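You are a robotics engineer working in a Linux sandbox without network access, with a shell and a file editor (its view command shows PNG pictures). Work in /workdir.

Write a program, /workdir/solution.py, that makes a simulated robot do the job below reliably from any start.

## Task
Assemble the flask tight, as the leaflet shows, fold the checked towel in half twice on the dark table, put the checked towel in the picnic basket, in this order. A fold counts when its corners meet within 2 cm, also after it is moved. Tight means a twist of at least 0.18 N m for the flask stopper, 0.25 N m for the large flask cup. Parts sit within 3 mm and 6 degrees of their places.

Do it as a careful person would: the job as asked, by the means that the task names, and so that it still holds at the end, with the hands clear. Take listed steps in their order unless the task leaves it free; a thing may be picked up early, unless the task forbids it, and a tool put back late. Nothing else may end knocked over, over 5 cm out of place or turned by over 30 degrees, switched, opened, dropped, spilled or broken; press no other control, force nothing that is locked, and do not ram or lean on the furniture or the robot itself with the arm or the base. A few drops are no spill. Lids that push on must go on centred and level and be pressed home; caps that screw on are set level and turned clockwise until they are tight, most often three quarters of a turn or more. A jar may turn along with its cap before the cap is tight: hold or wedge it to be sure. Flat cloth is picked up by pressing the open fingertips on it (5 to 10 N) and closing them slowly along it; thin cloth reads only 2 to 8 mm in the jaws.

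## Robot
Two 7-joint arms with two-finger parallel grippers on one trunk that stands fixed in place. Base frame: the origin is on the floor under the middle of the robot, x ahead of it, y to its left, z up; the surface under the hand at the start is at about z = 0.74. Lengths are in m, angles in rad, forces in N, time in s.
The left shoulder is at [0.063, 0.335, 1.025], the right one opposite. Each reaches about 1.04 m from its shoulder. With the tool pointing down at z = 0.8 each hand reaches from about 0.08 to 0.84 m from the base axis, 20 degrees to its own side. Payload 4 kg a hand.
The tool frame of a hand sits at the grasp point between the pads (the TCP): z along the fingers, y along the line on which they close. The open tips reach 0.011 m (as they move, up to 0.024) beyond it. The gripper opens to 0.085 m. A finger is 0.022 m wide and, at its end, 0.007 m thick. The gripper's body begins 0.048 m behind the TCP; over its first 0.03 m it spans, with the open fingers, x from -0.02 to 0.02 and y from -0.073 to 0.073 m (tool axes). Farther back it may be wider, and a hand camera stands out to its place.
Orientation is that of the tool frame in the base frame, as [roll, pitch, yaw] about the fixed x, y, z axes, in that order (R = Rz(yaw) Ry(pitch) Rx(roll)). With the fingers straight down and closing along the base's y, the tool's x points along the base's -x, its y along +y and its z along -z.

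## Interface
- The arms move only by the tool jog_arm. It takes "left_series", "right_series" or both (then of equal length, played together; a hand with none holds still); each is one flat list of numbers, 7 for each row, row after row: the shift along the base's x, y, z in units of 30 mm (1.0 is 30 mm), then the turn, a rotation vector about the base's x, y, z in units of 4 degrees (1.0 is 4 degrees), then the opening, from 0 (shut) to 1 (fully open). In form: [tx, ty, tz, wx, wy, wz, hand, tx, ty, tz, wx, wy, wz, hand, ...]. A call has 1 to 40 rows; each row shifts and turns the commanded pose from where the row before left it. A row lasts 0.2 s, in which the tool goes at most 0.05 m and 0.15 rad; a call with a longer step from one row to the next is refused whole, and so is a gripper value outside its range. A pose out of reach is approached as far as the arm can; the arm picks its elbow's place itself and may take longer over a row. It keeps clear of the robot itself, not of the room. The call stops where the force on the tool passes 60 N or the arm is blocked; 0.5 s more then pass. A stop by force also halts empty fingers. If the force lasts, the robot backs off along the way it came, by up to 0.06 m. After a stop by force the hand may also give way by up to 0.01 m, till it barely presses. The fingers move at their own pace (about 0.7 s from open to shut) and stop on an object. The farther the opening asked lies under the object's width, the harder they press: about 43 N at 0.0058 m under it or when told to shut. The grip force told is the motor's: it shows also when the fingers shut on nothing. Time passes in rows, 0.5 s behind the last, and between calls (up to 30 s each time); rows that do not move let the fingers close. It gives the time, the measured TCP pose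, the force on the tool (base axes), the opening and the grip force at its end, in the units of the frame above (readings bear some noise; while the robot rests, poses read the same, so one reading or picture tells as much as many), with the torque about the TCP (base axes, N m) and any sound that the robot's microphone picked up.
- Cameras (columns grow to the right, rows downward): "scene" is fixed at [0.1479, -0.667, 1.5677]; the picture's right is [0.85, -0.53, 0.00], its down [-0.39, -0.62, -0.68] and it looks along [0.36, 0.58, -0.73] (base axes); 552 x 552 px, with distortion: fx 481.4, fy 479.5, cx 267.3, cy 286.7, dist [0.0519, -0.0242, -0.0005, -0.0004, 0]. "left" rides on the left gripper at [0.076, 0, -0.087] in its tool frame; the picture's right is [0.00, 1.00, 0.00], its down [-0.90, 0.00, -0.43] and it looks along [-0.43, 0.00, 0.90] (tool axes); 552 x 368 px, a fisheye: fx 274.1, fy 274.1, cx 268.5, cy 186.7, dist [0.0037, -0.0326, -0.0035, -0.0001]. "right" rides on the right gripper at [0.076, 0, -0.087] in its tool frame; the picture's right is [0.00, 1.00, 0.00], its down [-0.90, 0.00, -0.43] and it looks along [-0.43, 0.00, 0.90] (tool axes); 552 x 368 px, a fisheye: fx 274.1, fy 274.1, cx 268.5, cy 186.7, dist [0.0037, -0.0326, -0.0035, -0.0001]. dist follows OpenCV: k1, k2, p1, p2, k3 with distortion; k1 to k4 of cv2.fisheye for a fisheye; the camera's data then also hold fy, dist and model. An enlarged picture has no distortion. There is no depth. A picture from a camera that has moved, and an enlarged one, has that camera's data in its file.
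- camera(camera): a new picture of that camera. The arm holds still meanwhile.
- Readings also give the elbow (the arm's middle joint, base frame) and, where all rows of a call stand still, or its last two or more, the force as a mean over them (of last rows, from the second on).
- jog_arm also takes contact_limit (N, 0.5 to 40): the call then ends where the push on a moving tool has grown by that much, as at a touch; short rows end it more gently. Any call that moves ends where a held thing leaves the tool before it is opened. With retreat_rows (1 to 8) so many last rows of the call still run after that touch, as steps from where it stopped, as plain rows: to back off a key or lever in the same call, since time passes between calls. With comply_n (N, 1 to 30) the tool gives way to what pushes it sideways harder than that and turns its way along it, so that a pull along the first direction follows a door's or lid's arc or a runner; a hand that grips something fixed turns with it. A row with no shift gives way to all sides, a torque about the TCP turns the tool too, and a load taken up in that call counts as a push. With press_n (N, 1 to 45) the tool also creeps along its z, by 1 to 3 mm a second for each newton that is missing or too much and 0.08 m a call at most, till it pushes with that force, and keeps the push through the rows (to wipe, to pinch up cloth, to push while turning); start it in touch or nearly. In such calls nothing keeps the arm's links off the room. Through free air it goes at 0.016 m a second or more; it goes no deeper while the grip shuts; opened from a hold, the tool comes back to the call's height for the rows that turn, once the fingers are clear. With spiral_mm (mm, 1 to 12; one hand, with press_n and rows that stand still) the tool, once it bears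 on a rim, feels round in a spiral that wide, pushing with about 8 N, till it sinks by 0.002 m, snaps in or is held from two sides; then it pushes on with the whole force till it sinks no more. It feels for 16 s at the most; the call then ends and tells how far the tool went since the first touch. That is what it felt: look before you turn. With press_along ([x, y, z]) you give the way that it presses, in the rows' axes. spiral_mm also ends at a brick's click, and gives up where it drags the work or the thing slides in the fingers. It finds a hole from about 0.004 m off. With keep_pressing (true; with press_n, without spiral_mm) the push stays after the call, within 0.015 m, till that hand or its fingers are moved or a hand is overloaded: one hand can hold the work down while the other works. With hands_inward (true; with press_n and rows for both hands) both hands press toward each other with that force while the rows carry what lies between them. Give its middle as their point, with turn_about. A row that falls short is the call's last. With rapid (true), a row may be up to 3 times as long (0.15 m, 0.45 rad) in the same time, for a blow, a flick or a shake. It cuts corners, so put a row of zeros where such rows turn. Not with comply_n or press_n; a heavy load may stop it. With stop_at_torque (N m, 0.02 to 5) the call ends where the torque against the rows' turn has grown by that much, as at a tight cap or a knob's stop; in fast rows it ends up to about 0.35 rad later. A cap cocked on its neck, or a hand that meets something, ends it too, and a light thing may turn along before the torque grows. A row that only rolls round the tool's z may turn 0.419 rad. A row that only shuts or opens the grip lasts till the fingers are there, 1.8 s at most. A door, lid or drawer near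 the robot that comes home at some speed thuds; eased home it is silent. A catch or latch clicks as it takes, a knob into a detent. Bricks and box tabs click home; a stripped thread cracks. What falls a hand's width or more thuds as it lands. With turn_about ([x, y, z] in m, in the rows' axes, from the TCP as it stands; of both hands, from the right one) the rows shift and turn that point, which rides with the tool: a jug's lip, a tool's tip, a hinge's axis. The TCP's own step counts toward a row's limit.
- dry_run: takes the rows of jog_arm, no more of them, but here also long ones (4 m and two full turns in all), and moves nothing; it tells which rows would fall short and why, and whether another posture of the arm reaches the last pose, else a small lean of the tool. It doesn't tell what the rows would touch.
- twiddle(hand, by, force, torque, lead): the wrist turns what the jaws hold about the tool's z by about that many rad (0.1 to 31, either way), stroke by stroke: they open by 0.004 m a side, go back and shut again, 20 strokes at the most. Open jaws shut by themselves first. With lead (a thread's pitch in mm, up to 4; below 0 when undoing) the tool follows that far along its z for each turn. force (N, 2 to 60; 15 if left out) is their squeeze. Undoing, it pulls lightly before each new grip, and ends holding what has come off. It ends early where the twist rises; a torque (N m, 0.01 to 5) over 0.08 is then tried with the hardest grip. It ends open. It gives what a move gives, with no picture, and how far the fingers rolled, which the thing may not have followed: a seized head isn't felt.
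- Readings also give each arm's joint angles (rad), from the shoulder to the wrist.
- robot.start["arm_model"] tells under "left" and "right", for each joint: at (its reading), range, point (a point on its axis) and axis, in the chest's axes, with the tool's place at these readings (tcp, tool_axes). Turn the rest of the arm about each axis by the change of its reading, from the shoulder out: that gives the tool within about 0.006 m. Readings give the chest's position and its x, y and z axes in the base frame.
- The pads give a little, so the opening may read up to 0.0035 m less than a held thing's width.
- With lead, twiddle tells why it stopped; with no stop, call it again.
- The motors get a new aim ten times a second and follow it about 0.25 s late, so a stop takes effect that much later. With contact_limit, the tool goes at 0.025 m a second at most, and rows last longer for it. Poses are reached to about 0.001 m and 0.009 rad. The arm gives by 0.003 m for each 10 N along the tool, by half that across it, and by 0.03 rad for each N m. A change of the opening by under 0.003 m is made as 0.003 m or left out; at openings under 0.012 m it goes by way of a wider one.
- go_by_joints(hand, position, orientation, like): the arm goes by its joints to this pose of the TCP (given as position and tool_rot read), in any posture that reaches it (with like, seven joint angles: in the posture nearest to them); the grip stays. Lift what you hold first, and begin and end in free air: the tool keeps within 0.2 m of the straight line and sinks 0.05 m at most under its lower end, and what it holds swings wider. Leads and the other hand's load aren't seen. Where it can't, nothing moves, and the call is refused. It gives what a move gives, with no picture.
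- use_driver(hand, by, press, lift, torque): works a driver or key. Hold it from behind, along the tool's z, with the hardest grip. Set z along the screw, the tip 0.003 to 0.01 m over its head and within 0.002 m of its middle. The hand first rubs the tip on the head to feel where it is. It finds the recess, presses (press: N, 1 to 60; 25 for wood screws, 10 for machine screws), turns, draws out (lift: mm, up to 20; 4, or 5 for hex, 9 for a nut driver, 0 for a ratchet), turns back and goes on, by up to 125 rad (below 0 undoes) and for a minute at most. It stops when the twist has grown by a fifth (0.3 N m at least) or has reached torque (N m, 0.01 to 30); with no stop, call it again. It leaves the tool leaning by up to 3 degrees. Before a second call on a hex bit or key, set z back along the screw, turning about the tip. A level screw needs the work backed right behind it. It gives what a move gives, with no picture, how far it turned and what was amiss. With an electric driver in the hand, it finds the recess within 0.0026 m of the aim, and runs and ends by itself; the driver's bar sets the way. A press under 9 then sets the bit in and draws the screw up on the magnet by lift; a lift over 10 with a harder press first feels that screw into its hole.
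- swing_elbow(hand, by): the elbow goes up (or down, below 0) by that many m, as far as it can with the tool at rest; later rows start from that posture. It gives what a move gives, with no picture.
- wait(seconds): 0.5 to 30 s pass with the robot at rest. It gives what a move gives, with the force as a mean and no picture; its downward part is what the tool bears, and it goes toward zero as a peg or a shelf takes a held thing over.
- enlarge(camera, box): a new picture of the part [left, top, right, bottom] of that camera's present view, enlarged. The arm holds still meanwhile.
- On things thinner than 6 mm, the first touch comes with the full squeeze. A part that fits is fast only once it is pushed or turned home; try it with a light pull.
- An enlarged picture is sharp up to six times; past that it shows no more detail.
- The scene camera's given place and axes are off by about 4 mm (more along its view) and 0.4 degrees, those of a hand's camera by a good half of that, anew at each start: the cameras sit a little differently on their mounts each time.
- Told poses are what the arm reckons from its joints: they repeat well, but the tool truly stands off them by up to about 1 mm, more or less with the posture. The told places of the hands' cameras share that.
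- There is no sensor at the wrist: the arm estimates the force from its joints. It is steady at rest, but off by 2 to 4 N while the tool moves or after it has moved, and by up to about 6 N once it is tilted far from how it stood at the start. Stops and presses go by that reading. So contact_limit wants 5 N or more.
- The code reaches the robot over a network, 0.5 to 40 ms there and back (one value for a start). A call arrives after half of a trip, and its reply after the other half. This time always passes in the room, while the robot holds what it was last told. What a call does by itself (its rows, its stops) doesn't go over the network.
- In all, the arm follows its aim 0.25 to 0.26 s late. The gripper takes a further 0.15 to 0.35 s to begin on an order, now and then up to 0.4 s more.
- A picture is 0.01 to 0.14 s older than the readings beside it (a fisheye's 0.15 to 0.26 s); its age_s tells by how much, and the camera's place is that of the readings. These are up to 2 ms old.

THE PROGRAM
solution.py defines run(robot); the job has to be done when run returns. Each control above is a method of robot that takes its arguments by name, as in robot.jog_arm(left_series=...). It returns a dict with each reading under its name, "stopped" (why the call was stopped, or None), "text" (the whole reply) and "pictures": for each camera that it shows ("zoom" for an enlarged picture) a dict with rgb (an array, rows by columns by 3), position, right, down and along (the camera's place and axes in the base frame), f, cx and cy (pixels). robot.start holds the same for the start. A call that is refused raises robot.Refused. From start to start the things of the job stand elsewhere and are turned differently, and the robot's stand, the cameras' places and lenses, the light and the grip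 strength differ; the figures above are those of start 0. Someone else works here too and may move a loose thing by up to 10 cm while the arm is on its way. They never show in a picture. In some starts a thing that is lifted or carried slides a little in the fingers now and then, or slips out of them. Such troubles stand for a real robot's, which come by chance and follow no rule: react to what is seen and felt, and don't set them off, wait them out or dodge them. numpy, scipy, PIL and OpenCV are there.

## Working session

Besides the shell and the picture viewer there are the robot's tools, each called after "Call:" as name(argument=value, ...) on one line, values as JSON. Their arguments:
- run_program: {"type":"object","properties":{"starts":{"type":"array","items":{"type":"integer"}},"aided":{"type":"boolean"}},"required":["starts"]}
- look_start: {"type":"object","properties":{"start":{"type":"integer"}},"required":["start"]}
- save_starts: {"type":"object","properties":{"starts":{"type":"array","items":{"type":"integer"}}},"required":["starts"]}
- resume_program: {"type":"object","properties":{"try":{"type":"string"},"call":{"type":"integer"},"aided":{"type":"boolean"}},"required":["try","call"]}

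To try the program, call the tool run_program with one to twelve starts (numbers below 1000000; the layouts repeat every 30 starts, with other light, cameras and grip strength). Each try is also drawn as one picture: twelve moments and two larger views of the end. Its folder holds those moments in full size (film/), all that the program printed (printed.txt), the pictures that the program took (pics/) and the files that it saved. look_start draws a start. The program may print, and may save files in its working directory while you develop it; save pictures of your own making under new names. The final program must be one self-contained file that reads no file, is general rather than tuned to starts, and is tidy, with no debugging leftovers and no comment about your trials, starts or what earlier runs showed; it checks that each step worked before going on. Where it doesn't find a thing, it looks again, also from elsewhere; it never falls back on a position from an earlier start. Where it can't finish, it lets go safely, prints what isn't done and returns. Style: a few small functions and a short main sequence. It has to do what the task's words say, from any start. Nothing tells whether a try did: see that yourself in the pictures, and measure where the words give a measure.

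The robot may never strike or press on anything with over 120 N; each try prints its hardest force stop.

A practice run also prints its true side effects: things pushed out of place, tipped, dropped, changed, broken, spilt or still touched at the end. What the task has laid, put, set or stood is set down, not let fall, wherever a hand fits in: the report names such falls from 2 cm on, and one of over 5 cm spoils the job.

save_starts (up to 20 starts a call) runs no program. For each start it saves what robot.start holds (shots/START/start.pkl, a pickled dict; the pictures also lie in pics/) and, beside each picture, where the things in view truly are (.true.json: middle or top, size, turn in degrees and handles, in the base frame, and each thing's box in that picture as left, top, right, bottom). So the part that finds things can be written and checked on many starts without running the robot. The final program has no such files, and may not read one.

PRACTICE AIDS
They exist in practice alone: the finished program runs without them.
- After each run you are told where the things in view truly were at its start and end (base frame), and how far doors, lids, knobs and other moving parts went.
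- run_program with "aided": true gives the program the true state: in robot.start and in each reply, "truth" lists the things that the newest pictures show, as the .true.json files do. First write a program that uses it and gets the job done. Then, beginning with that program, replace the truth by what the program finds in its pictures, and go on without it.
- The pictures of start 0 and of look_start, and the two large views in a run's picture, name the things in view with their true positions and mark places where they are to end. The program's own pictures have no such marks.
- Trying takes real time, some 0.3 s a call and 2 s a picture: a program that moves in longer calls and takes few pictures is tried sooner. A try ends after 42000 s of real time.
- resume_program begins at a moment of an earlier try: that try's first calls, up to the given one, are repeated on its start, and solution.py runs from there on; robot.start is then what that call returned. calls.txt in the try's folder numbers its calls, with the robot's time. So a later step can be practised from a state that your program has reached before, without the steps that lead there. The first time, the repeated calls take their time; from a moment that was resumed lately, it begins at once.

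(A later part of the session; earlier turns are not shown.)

Call:
resume_program(try="069_start44", call=214, aided=true)

```text
start 44: the program ran to its end; ended at 477 s after 61 calls; force stops 0; side effects: none; picture: runs/071_start44/film.png
truly, at the start (base frame, m): tea flask middle [0.593, 0.175, 0.821], turned -14.0 degrees; cork sleeve middle [0.474, 0.526, 0.77], turned -84.0 degrees; grip band middle [0.498, 0.15, 0.749], turned -60.0 degrees; shoulder ring middle [0.421, 0.246, 0.745], turned -30.0 degrees; leaf infuser middle [0.582, 0.416, 0.765], turned 172.0 degrees; stopper seal middle [0.395, 0.48, 0.746], turned 55.0 degrees; small flask cup middle [0.667, 0.425, 0.764], turned -128.0 degrees; flask stopper middle [0.615, 0.553, 0.751], turned -94.0 degrees; large flask cup middle [0.526, 0.335, 0.771], turned -72.0 degrees; checked towel middle [0.529, -0.058, 0.763], its own corners [[0.532, -0.036, 0.741], [0.606, -0.103, 0.781], [0.504, -0.086, 0.81], [0.49, 0.063, 0.741]], 26% lying open; dark table top [0.58, 0.51, 0.74], turned -90.0 degrees; picnic basket top [0.499, -0.373, 0.745], turned -88.0 degrees; flask leaflet middle [0.766, -0.007, 0.883], turned -90.0 degrees; picnic basket middle [0.499, -0.373, 0.767], turned -88.0 degrees
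truly, at the end (base frame, m): tea flask middle [0.789, 0.591, 0.821], turned 4.0 degrees; cork sleeve middle [0.474, 0.526, 0.77], turned -84.0 degrees; grip band middle [0.79, 0.38, 0.749], turned 35.0 degrees; shoulder ring middle [0.791, 0.449, 0.745], turned 64.0 degrees; leaf infuser middle [0.582, 0.416, 0.765], turned 172.0 degrees; stopper seal middle [0.395, 0.48, 0.746], turned 55.0 degrees; small flask cup middle [0.667, 0.425, 0.764], turned -128.0 degrees; flask stopper middle [0.615, 0.553, 0.751], turned -94.0 degrees; large flask cup middle [0.79, 0.52, 0.771], turned 18.0 degrees; checked towel middle [0.51, -0.372, 0.751], its own corners [[0.616, -0.3, 0.753], [0.61, -0.304, 0.746], [0.615, -0.302, 0.747], [0.621, -0.306, 0.747]], 25% lying open; dark table top [0.58, 0.51, 0.74], turned -90.0 degrees; picnic basket top [0.505, -0.372, 0.745], turned -88.0 degrees; picnic basket middle [0.505, -0.372, 0.767], turned -88.0 degrees; yellow vented lid middle [0.415, 0.69, 0.75], turned -90.0 degrees; red airlock middle [0.63, 0.643, 0.778], turned -90.0 degrees; airlock bell middle [0.51, 0.7, 0.755], turned -90.0 degrees
```

```bash
cd /workdir && ls && ls src dev && wc -l src/*.py && ls -d runs/* 2>/dev/null | tail -5
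```

```text
__pycache__
dev
log.txt
mk.sh
pics
runs
shots
solution.py
src
start0
dev:
brief.py
cam.py
cand.py
choose.py
cloth.py
common.py
dbg.py
k.py
last.sh
layouts.py
lib0.py
lv.py
mont.py
old_c_055.py
old_cloth.py
old_d_055.py
old_e_054.py
old_e_058.py
old_e_towel.py
old_e_unpinch.py
old_f_054.py
old_f_058.py
old_f_centre2.py
old_f_clamp.py
old_f_flip.py
old_f_flip2.py
old_f_foldback.py
old_f_ridge.py
old_f_tablead.py
re_outline.py
sheet.py
sights.py
signed.py
sub.py
sv.py
t1.py
t10.py
t11.py
t2.py
t3.py
t4.py
t5.py
t6.py
t7.py
t8.py
t9.py
tab.py
var.py
x1.py
x10.py
x11.py
x12.py
x13.py
x14.py
x15.py
x16.py
x17.py
x18.py
x19.py
x2.py
x20.py
x21.py
x22.py
x23.py
x24.py
x25.py
x26.py
x27.py
x28.py
x3.py
x4.py
x5.py
x6.py
x7.py
x8.py
x9.py

src:
a_core.py
b_see.py
c_table.py
d_flask.py
e_cloth.py
f_towel.py
g_main.py
  253 src/a_core.py
  236 src/b_see.py
  208 src/c_table.py
  446 src/d_flask.py
  326 src/e_cloth.py
  215 src/f_towel.py
   85 src/g_main.py
 1769 total
runs/069_start49
runs/069_start50
runs/069_start53
runs/070_start44
runs/071_start44
```

```bash
cd /workdir && cat src/a_core.py
```

```text
"""Assemble the tea flask, fold the checked towel twice and lay it in the picnic basket."""
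from collections import namedtuple

import cv2
import numpy as np
from scipy import ndimage, optimize
from scipy.spatial.transform import Rotation

TABLE = 0.74                                # height of the table top
STAND = 0.16                                # how far the robot's own stand reaches ahead
JAWS = 0.085                                # widest opening
LENS = np.array([0.076, 0.0, -0.087])       # hand camera in the tool frame
PALM = 0.047                                # from the TCP back to the gripper's body
UPPER, FORE = 0.421, 0.314                  # lengths of upper arm and forearm
UP = np.array([0.0, 0.0, 1.0])
FLIP = np.diag([1.0, -1.0, -1.0])


class Failure(Exception):
    """A step could not be done."""


class Mishap(Failure):
    """A step went wrong, but is worth another try."""


# ---------------------------------------------------------------- geometry

def at(xy, height):
    """The point that lies so high above the table."""
    return np.array([xy[0], xy[1], TABLE + height])


def heading(angle):
    return np.array([np.cos(angle), np.sin(angle)])


def bearing(vector):
    return np.arctan2(vector[1], vector[0])


def wrap(angle):
    return (angle + np.pi) % (2 * np.pi) - np.pi


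def length(vector):
    return np.linalg.norm(vector, axis=-1)


def tool_axes(attitude):
    """Tool frame for (yaw, pitch, roll). At zero it points down with its camera on the +x side;
    pitch swings the fingertips toward the camera's side, roll swings them to the left of it."""
    yaw, pitch, roll = attitude
    return Rotation.from_euler("ZYX", [yaw, -pitch, roll]).as_matrix() @ FLIP


def tip_reach(width):
    """How far the fingertips stand beyond the TCP at this opening."""
    return np.sqrt(0.0575 ** 2 - (width / 2 - 0.0052) ** 2) - 0.0333


# ---------------------------------------------------------------- arms

class Arm:
    """One arm with its gripper and camera; both arms share one dict of readings."""

    def __init__(self, robot, side, readings):
        self.robot, self.side, self.readings = robot, side, readings
        self.winding = -1 if side == "left" else 1
        self.shoulder = np.array([0.06, -0.33 * self.winding, 1.025])
        self.width = min(self.opening, JAWS)
        self.lens_error = np.zeros(3)
        self.load = self.wood = None
        self.lens = self.picture()
        self.lens_axes = {name: self.axes.T @ self.lens[name] for name in ("right", "down", "along")}
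        self.resync()

    def read(self, name):
        return np.array(self.readings[f"{self.side}_{name}"])

    @property
    def position(self):
        return self.read("position")

    @property
    def axes(self):
        return Rotation.from_euler("xyz", self.read("tool_rot")).as_matrix()

    @property
    def opening(self):
        return float(self.read("opening"))

    def call(self, control, **arguments):
        reply = getattr(self.robot, control)(**arguments)
        self.readings.update(reply)
        return reply

    def resync(self):
        """Take the measured pose as the commanded one, with the yaw wound as the last joint is."""
        yaw, pitch, roll = Rotation.from_matrix(self.axes @ FLIP).as_euler("ZYX")
        wrist = self.position - 0.31 * self.axes[:, 2]
        wound = bearing(wrist - self.read("elbow")) + self.winding * self.read("joint angles")[6]
        self.aim = self.position
        self.attitude = np.array([wound + wrap(yaw - wound), -pitch, roll])

    def posture(self, position, attitude, margin=0.0):
        """The joint angles for a pose with the elbow straight up, or None if it is too near or too far."""
        axes = tool_axes(attitude)
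        span = position - 0.31 * axes[:, 2] - self.shoulder
        reach = length(span)
        if not 0.245 + margin < reach < 0.735 - margin:
            return None
        lean = np.arccos(span[2] / reach) - np.arccos((reach ** 2 + UPPER ** 2 - FORE ** 2) / (2 * UPPER * reach))
        bend = np.arccos((reach ** 2 - UPPER ** 2 - FORE ** 2) / (2 * UPPER * FORE))
        forearm = Rotation.from_euler("ZY", [bearing(span), lean + bend])
        roll, flex, spin = (forearm.inv() * Rotation.from_matrix(axes @ np.diag([-1, -1, 1]))).as_euler("ZYZ")
        if abs(roll) > np.pi / 2:
            roll, flex, spin = wrap(roll + np.pi), -flex, wrap(spin + np.pi)
        return np.array([bearing(span) * self.winding, lean, 0, bend, -roll * self.winding, flex, -spin * self.winding])

    def reaches(self, position, attitude, margin=0.015):
        """Whether the arm gets to this pose with some play left in its joints."""
        joints = self.posture(position, attitude, margin)
        return joints is not None and abs(joints[5]) < 1.95 and abs(attitude[0] - joints[0] * self.winding) < 2.7

    def swing(self, position, attitude):
        """Go by the joints to a pose in free air, or just above it, ending with the elbow up; True if that worked."""
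        for goal in (position + rise * UP for rise in (0, 0.02, 0.04) if self.reaches(position + rise * UP, attitude, 0)):
            try:
                reply = self.call("go_by_joints", hand=self.side, position=goal.tolist(), like=self.posture(goal, attitude).tolist(),
                                  orientation=Rotation.from_matrix(tool_axes(attitude)).as_euler("xyz").tolist())
            except self.robot.Refused:
                log("swing refused", goal, attitude)
                continue
            self.aim, self.attitude = goal, np.array(attitude)
            if reply["stopped"]:
                self.resync()
            return not reply["stopped"]
        return False

    def rows(self, poses, widths=None):
        """Rows of jog_arm that lead through these (position, attitude) poses."""
        rows, here, axes = [], self.aim, tool_axes(self.attitude)
        for (position, attitude), width in zip(poses, widths or [self.width] * len(poses)):
            turned = tool_axes(attitude)
            turn = Rotation.from_matrix(turned @ axes.T).as_rotvec(degrees=True)
            rows += [*(position - here) / 0.03, *turn / 4, width / JAWS]
            here, axes = position, turned
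        return [float(value) for value in rows]

    def line(self, position=None, attitude=None, step=0.04, count=None, start=None):
        """Evenly spaced poses from the present (or the given) pose to another."""
        here, held = start or (self.aim, self.attitude)
        position = here if position is None else np.asarray(position, float)
        attitude = held if attitude is None else np.asarray(attitude, float)
        count = count or int(max(length(position - here) / step, np.abs(attitude - held).sum() / 0.14)) + 1
        return [(here + (position - here) * k / count, held + (attitude - held) * k / count)
                for k in range(1, count + 1)]

    def go(self, position=None, attitude=None, step=0.04, pause=0, **options):
        poses = self.line(position, attitude, step)
        return play({self: poses + poses[-1:] * pause}, **options)

    def grip(self, width):
        self.width = float(np.clip(width, 0, JAWS))
        return self.go()

    def settle(self, position, attitude):
        """Go to a pose and trim away what the joints' friction leaves over."""
        self.go(position, attitude, pause=1)
        for _ in range(4):
            miss = position - self.position
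            lean = Rotation.from_matrix(tool_axes(attitude) @ self.axes.T).as_rotvec()
            if length(miss[:2]) < 0.0004 and length(lean[:2]) < 0.005:
                break
            row = [*0.7 * miss / 0.03, *0.5 * np.degrees(lean) / 4, self.width / JAWS]
            self.call("jog_arm", **{f"{self.side}_series": [float(value) for value in row]})

    def picture(self):
        return self.call("camera", camera=self.side)["pictures"][self.side]

    def close_up(self, centre, radius):
        """An enlarged picture of the level disc around this point."""
        camera = dict(self.lens, position=self.position + self.axes @ LENS,
                      **{name: self.axes @ axis for name, axis in self.lens_axes.items()})
        outline = project(camera, centre + radius * SPOKES)
        box = np.clip([outline.min(0), outline.max(0)], 0, camera["rgb"].shape[1::-1]).ravel()
        return self.call("enlarge", camera=self.side, box=[int(v) for v in box])["pictures"]["zoom"]


def play(paths, **options):
    """Move one arm or both through their poses; True if all of them were reached."""
    count = max(map(len, paths.values()))
    paths = {arm: poses + poses[-1:] * (count - len(poses)) for arm, poses in paths.items()}
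    for first in range(0, count, 40):
        part = {arm: poses[first:first + 40] for arm, poses in paths.items()}
        series = {f"{arm.side}_series": arm.rows(poses) for arm, poses in part.items()}
        reply = next(iter(paths)).call("jog_arm", **series, **options)
        arrived = not reply["stopped"] and "out of reach" not in reply["text"]
        for arm, poses in part.items():
            arm.aim, arm.attitude = poses[-1]
            if not arrived or "press_n" in options:
                arm.resync()
        if not arrived:
            return False
    return True


# ---------------------------------------------------------------- pictures

SPOKES = np.array([[*heading(angle), 0] for angle in np.linspace(0, 2 * np.pi, 72, endpoint=False)])


def project(camera, points):
    """Pixel (column, row) of base-frame points."""
    offset = np.asarray(points) - camera["position"]
    x, y, z = (offset @ camera[name] for name in ("right", "down", "along"))
    if camera.get("model") == "fisheye":
        off_axis = np.hypot(x, y) + 1e-9
        angle = np.arctan2(off_axis, z)
        scale = angle * np.polyval([*camera["dist"][::-1], 1], angle ** 2) / off_axis
    else:
        scale = 1 / np.maximum(z, 1e-6)
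    return np.stack([camera["cx"] + camera["f"] * x * scale,
                     camera["cy"] + camera.get("fy", camera["f"]) * y * scale], -1)


def sample(camera, points, image=None):
    """What the picture (or an image of the same view) shows at a 2-d array of points."""
    image = camera["rgb"] if image is None else image
    pixels = project(camera, points).astype(np.float32)
    return cv2.remap(image.astype(np.float32), pixels, None, cv2.INTER_LINEAR, borderMode=cv2.BORDER_REPLICATE)


def rim_contrast(camera, centre, radii):
    """For each radius, how strongly the colour changes across that circle, all the way round."""
    polar = np.sqrt(sample(camera, centre + SPOKES[:, None] * radii[:, None]))
    return length(np.gradient(cv2.GaussianBlur(polar, (7, 1), 1.3), axis=1).mean(0))


def fit_rims(camera, guess, rims, span=0.006):
    """Centre of the level concentric rims near the guess, and how clear they are."""
    def contrast(shift, pitch):
        radii = np.arange(min(rims) - 0.0012, max(rims) + 0.0012, pitch)
        profile = rim_contrast(camera, guess + np.append(shift, 0) / 1000, radii)
        return sum(profile[np.abs(radii - rim) < 0.0007].max() for rim in rims)

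    steps = np.arange(-span, span + 1e-6, 0.001) * 1000
    rough = max((np.array([x, y]) for x in steps for y in steps), key=lambda shift: contrast(shift, 0.0004))
    simplex = rough + [[0, 0], [0.5, 0], [0, 0.5]]
    best = optimize.minimize(lambda shift: -contrast(shift, 0.0001), rough, method="Nelder-Mead",
                             options={"initial_simplex": simplex, "xatol": 0.02, "fatol": 1e-3})
    return guess + np.append(best.x, 0) / 1000, -best.fun
```

```bash
cd /workdir && cat src/e_cloth.py
```

```text
# ---------------------------------------------------------------- seeing the towel

LONG, SHORT = 0.43, 0.313                   # the towel's sides
CHECK = 0.0391                              # the period of its checks
Zone = namedtuple("Zone", "far y")          # where the towel is worked on: its far limit and its middle


def look_down(arms, table, zone):
    """Pictures from both hands, high over the near and the far part of the zone, so that no glare is in all."""
    for arm in arms:
        arm.width = JAWS
    follow({arm: [(draw_in(arm, at(arm.aim, max(arm.aim[2] - TABLE, 0.2)), arm.attitude), arm.attitude)]
            for arm in arms}, step=0.045)
    views = []
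    for ahead, pitch in ((0.08, 0.4), (0.25, 0)):
        attitude = np.array([0, pitch, 0])
        follow({arm: [(lens_over(at((table.front + ahead, zone.y - 0.17 * arm.winding), 0), attitude, 0.42), attitude)]
                for arm in arms}, step=0.045, pause=3)
        views += [arm.picture() for arm in arms]
    for arm in arms:
        if elbow_astray(arm):
            log("elbow reset", arm.side, arm.read("joint angles"))
            arm.swing(arm.aim, arm.attitude)
    return views


def local_mean(values, cells, blur):
    """Around each cell of a grid, the mean of the values in the chosen cells."""
    return ndimage.gaussian_filter(values * cells, blur) / (ndimage.gaussian_filter(1.0 * cells, blur) + 1e-9)


def checked_cells(light, red, blue, allowed):
    """The largest patch of cells that lie between cream squares in most of these level views."""
    seen = ~light.mask
    paler = ndimage.gaussian_filter(red.data, (0, 7, 7)) - ndimage.gaussian_filter(red.data, (0, 1, 1))
    cream = ((red < -0.15) & (paler > 0.04) & (red + blue < 0.03) & (light > -1.1)).filled(False) & allowed
    checked = [morph(morph(squares, cv2.MORPH_OPEN, 1), cv2.MORPH_CLOSE, 11) for squares in cream]
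    pieces = blobs(morph(np.sum(checked & seen, 0) > 0.55 * seen.sum(0), cv2.MORPH_OPEN, 2))
    if not pieces or pieces[0].sum() < 1000:
        raise Mishap("the towel is not to be seen")
    return ndimage.binary_fill_holes(pieces[0])


def towel_cells(light, red, blue, on_table):
    """The checked cells and all up to the rim round them, in a blend of tones that evens out checks and glare."""
    wicker = morph(np.ma.median(red + blue, 0).filled(0) < -0.25, cv2.MORPH_OPEN, 5)
    foreign = morph(wicker, cv2.MORPH_DILATE, 2) | light.mask.all(0)
    core = checked_cells(light, red, blue, on_table & ~foreign)
    outside = foreign | ~morph(core, cv2.MORPH_DILATE, 18)
    blend = cv2.GaussianBlur(np.ma.median(light - 1.3 * blue - 0.5 * red, 0).filled(-1), (0, 0), 0.7)
    wood = local_mean(blend, on_table & ~foreign & ~morph(core, cv2.MORPH_DILATE, 11), 12)
    bright = blend > np.maximum(wood + 0.2, (wood + local_mean(blend, core, 12)) / 2)
    inside = blobs(morph(core | bright & ~outside, cv2.MORPH_ERODE, 1))[0]
    image = cv2.merge([np.uint8(np.clip(100 + 120 * blend, 0, 255))] * 3)
    cells = cv2.watershed(image, np.int32(np.where(inside, 2, outside))) == 2
    return ndimage.binary_fill_holes(blobs(morph(morph(cells, cv2.MORPH_CLOSE, 2), cv2.MORPH_OPEN, 1))[0])


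class Outline:
    """The towel as seen from above: the cells that it covers, and which way its checks run."""

    def __init__(self, views, table, zone):
        self.grid = grid = Grid((table.front - 0.04, zone.y - 0.62), (table.front + 0.46, zone.y + 0.45), 0.002)
        points = grid.level(0.003)
        x = grid.xy[..., 0]
        seen = np.array([in_view(view, points) for view in views]) & (x > table.front - 0.02) & (x < zone.far)
        layers = [tones(cv2.blur(sample(view, points), (2, 2)), wood_colour(view)) for view in views]
        light, red, blue = (np.ma.array(tone, mask=~seen) for tone in np.moveaxis(layers, -1, 0))
        self.mask = towel_cells(light, red, blue, x > table.front + 0.008)
        self.handy = (x > table.front + 0.03) & (x < zone.far - 0.05) & (table.grid.lookup(table.to_clutter, grid.xy) > 0.035)
        self.area = self.mask.sum() * grid.pitch ** 2
        self.depth = (ndimage.distance_transform_edt(self.mask) - ndimage.distance_transform_edt(~self.mask)) * grid.pitch
        checks = red.mean(0).filled(0)
        checks = (checks - checks[self.mask].mean()) * self.mask
        waves = {angle: np.exp(2j * np.pi / CHECK * grid.xy @ heading(angle)) for angle in np.arange(12) * np.pi / 12}
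        self.grain = sum(np.exp(4j * angle) * np.abs(ndimage.gaussian_filter(checks * wave, 10)) ** 2
                         for angle, wave in waves.items())
        self.clear = 0.3 * np.percentile(np.abs(self.grain[self.mask]), 90)
        cells = cv2.findNonZero(self.mask.astype(np.uint8))
        self.vertices = grid.places(cv2.approxPolyDP(cv2.convexHull(cells), 4, True))
        box = grid.places(cv2.boxPoints(cv2.minAreaRect(cells)))
        self.centre = box.mean(0)
        self.ahead = max(box - np.roll(box, 1, 0), key=lambda side: side[0] / length(side))
        self.ahead /= length(self.ahead)
        self.left = heading(bearing(self.ahead) + np.pi / 2)
        self.size = np.ptp(box @ np.transpose([self.ahead, self.left]), axis=0)

    def edge(self, start, direction):
        """Where a ray from this place leaves the towel."""
        across = np.multiply.outer(np.linspace(-0.02, 0.02, 11), heading(bearing(direction) + np.pi / 2))
        rays = start + across[:, None] + np.multiply.outer(np.arange(0.0005, 0.3, 0.001), direction)
        return start + direction * 0.001 * np.median((self.grid.lookup(self.depth, rays) > 0).sum(1))

    def chord(self, through, direction):
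        """How wide the towel is along this line."""
        return length(self.edge(through, direction) - self.edge(through, -direction))

    def inside(self, xy, inset):
        """The place nearest to this one that lies so far inside the towel, and where a hand can pinch it."""
        places = self.grid.xy[(self.depth >= min(inset, self.depth.max())) & self.handy]
        if not len(places):
            raise Failure("the towel hangs off the table")
        return places[np.argmin(length(places - xy))]

    def along_checks(self, places, angle):
        """From 1 where clear checks run at this angle, over 0 where they are blurred, to -1 where they cross it."""
        grain = self.grid.lookup(self.grain, places)
        return np.mean(np.cos(np.angle(grain) - 4 * angle) * np.minimum(np.abs(grain) / self.clear, 1))

    def corner_likeness(self, vertex):
        """How much a vertex looks like one of the towel's own corners, from 0 to 1."""
        offsets = self.grid.xy[self.mask] - vertex
        offsets = offsets[(length(offsets) < 0.07) & (length(offsets) > 0.025)]
        spread = len(offsets) * self.grid.pitch ** 2 / (0.07 ** 2 - 0.025 ** 2) * 2
        inward = bearing(offsets.sum(0))
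        squareness = 1 - abs(spread - 1.62) / 0.7
        return max(squareness, 0) * max(self.along_checks(vertex + 0.05 * heading(inward), inward + np.pi / 4), 0)

    def hem_likeness(self, first, second):
        """How much the line between two vertices looks like a long hem, by its length, course, checks and ends."""
        span, angle, line = length(second - first), bearing(second - first), np.linspace(first, second, 13)[2:-2]
        astray = np.mean(np.abs(self.grid.lookup(self.depth, line)))
        beside = line + 0.025 * self.inward(first, second)
        hem = max(self.along_checks(beside, angle), 0) * max(1 - astray / 0.025, 0)
        ends = [self.corner_likeness(vertex) for vertex in (first, second)]
        short = min(ends) * (abs(span - SHORT) < 0.02)
        return hem * (1.6 * min(span / LONG, 1) - 2 * short) + 0.8 * sum(ends) - abs(span - LONG) / 0.25

    def inward(self, first, second):
        """The direction from the line between two vertices into the towel."""
        across = heading(bearing(second - first) + np.pi / 2)
        return across if across @ (self.centre - first) > 0 else -across

    def corner_gap(self, side):
        """How far the cloth stays from the place where its near edge and its left (1) or right (-1) edge meet."""
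        outward = -self.ahead, side * self.left
        cells = self.grid.xy[self.mask]
        inner = cells[np.argmax(cells @ sum(outward))] - 0.045 * sum(outward)
        return -float(self.grid.lookup(self.depth, sum(self.edge(inner, direction) for direction in outward) - inner))


def see_towel(arms, table, zone):
    views = look_down(arms, table, zone)
    outline = Outline(views, table, zone)
    record(arms, views, table, zone, outline)
    return outline


# ---------------------------------------------------------------- handling cloth

BITE = 0.05                                 # how much cloth a pinch gathers
ABREAST = -np.pi / 2                        # bearing from the left hand to the right one when they are side by side
TILTS = sorted(((pitch, roll) for pitch in np.arange(-0.9, 1, 0.1) for roll in np.arange(-0.9, 1, 0.1)),
               key=lambda tilt: np.hypot(*tilt))[:250]


def tips_of(arm):
    return arm.position + tip_reach(arm.width) * arm.axes[:, 2]


def stance(arm, table, tips, yaw, pitch=0, roll=0):
    """The pose that puts the shut fingertips at this point, as near to this attitude as can be, or None."""
    for turn in (0, 0.3, -0.3, 0.7, -0.7, 1.2, -1.2):
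        for tilt in TILTS:
            attitude = np.array([yaw + turn, pitch + tilt[0], roll + tilt[1]])
            position = tips + 0.011 * abs(np.sin(attitude[1])) * UP - tip_reach(0) * tool_axes(attitude)[:, 2]
            if (arm.reaches(position, attitude) and arm.posture(position, attitude)[5] > 0.2
                    and hand_room(table, [(position, attitude)], BITE) > 0.003):
                return position, attitude
    return None


def follow(routes, step=0.03, pause=0, **options):
    """Lead the arms through their poses in step with each other; True if they got to the end."""
    paths = {arm: [(arm.aim, arm.attitude)] for arm in routes}
    for goals in zip(*routes.values()):
        if any(goal is None for goal in goals):
            raise Mishap("the towel is out of reach")
        count = max(len(arm.line(*goal, step, start=paths[arm][-1])) for arm, goal in zip(routes, goals))
        for arm, goal in zip(routes, goals):
            paths[arm] += arm.line(*goal, count=count, start=paths[arm][-1])
    return play({arm: poses[1:] + poses[-1:] * pause for arm, poses in paths.items()}, **options)


def lift(arms, height, **options):
    return follow({arm: [(arm.aim + height * UP, arm.attitude)] for arm in arms}, **options)


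def arms_gap(poses):
    """The least distance between the middle lines of the two forearms and hands in these poses."""
    lines = []
    for arm, (position, attitude) in poses.items():
        along = tool_axes(attitude)[:, 2]
        wrist, lean = position - 0.31 * along, arm.posture(position, attitude)[1]
        elbow = arm.shoulder + UPPER * np.append(np.sin(lean) * heading(bearing(wrist - arm.shoulder)), np.cos(lean))
        lines.append(np.vstack([np.linspace(elbow, wrist, 9), np.linspace(wrist, position - 0.1 * along, 6)]))
    return length(lines[0][:, None] - lines[1]).min()


def holding(arms, least=0.0012):
    return [arm for arm in arms if arm.width == 0 and arm.opening > least]


def squeeze(arm):
    """Give the order to shut anew if the fingers have stalled before they press."""
    if arm.read("finger_force") < 20:
        arm.grip(0.0035)
        arm.grip(0)


def gather(poses, bite):
    """Press the open fingertips on the cloth, close them along it and lift it a little."""
    for arm in poses:
        if arm.width == 0:
            arm.go(poses[arm][0] + 0.004 * UP)
        arm.width = bite
    follow({arm: [(position + height * UP, attitude) for height in (0.03, 0.008)]
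            for arm, (position, attitude) in poses.items()}, pause=2)
    widths = [bite] * 5 + [*np.arange(bite - 0.006, 0.002, -0.006), 0, 0, 0]
    rows = [float(value) for width in widths for value in (0, 0, 0, 0, 0, 0, width / JAWS)]
    next(iter(poses)).call("jog_arm", **{f"{arm.side}_series": rows for arm in poses},
                           press_n=V.get("press", 9), press_along=[0, 0, -1])
    for arm in poses:
        arm.width = 0
        arm.resync()
    lift(poses, 0.004, pause=2)
    for arm in poses:
        squeeze(arm)
    lift(poses, 0.016, step=0.015, pause=1)
    st(poses, "lifted %d" % (1000 * bite))


def approach(poses):
    """Bring the hands over their poses, each from its own side."""
    if any(pose is None for pose in poses.values()):
        raise Mishap("the towel is out of reach")
    for arm in poses:
        arm.width = BITE
    if not follow({arm: [(draw_in(arm, position + [0, -0.07 * arm.winding, 0.17], attitude), attitude),
                         (position + 0.06 * UP, attitude)] for arm, (position, attitude) in poses.items()}, step=0.045):
        raise Mishap("the hands were stopped on their way to the towel")


def pinch(poses, bite=BITE, least=0.0012):
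    """Pinch the cloth under the hands; one that gets less than it should tries a wider bite."""
    for wider in (0, 0.005, 0.012, 0.02):
        gather({arm: pose for arm, pose in poses.items() if not holding([arm], least)}, bite + wider)
        if len(holding(poses, least)) == len(poses):
            return
    release(list(poses))
    raise Mishap("the fingers did not get the towel")


def release(arms, width=0.022):
    if not arms:
        return
    for arm in arms:
        arm.width = width
    lift(arms, 0)
    follow({arm: [(arm.aim - 0.07 * arm.axes[:, 2], arm.attitude)] for arm in arms}, step=0.02)


class Carrier:
    """Two hands that hold the towel between them and turn with it."""

    def __init__(self, arms, table):
        self.arms, self.table, self.pitches = arms, table, [0, 0]
        self.yaws = [arm.attitude[0] - self.axis for arm in arms]
        self.span = self.distance

    @property
    def middle(self):
        return np.mean([tips_of(arm)[:2] for arm in self.arms], 0)

    @property
    def distance(self):
        return length(tips_of(self.arms[1]) - tips_of(self.arms[0]))

    @property
    def axis(self):
        return ABREAST + wrap(bearing(tips_of(self.arms[1]) - tips_of(self.arms[0])) - ABREAST)

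    def go(self, stations, roll=0, **options):
        """Lead the hands through (middle, height, axis) stations; True if they got to the end."""
        return follow({arm: [stance(arm, self.table, at(middle + side * self.span * heading(axis), height),
                                    yaw + axis, pitch, roll) for middle, height, axis in stations]
                       for arm, side, yaw, pitch in zip(self.arms, (-0.5, 0.5), self.yaws, self.pitches)}, **options)

    def carry(self, stations, **options):
        if not self.go(stations, **options) or len(holding(self.arms)) < 2:
            raise Mishap("the towel did not follow both hands")

    def stretch(self, zone):
        """Lift the towel over the zone and draw the hands apart till it is taut."""
        over = np.array([self.table.front + 0.13, zone.y])
        self.span -= 0.01
        if self.span < SHORT:
            self.pitches = [arm.attitude[1] for arm in self.arms]
        self.carry([(self.middle, 0.2, (self.axis + ABREAST) / 2), (over, 0.38, ABREAST)], step=0.04)
        self.span = 0.53
        self.go([(over, 0.38, ABREAST)], contact_limit=5)
        self.span = self.distance - 0.008
        st(self.arms, f"taut {self.span:.3f}")

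    def lay(self, y, hang, end, height=0.004):
        """Let the towel hang before the table and draw it up over the edge, which smooths it, as far as x = end."""
        front = self.table.front
        before = max(front - 0.07, (front + STAND) / 2)
        stations = [(np.array([x, y]), z, ABREAST) for x, z in (
            (before, hang + 0.02), (before, 0.42 * hang), (front - 0.02, 0.36 * hang), (front + 0.06, 0.05),
            (end - 0.03, height + 0.02), (end, height))]
        self.carry(stations[:1], pause=4)
        self.carry(stations[1:])


def trail(arm, other, table, zone):
    """Lay the towel out with one hand, from that arm's side of the zone to the other."""
    rest(other, table)
    x = table.front + 0.16
    stations = [(tips_of(arm), 0.25)] + [((x, zone.y + arm.winding * y), z) for y, z in
                                         ((-0.2, 0.46), (-0.1, 0.4), (0.17, 0.06), (0.24, 0.015))]
    follow({arm: [stance(arm, table, at(xy, z), bearing(xy[:2] - arm.shoulder[:2])) for xy, z in stations]}, step=0.04)
    release([arm])
    rest(arm, table)
```

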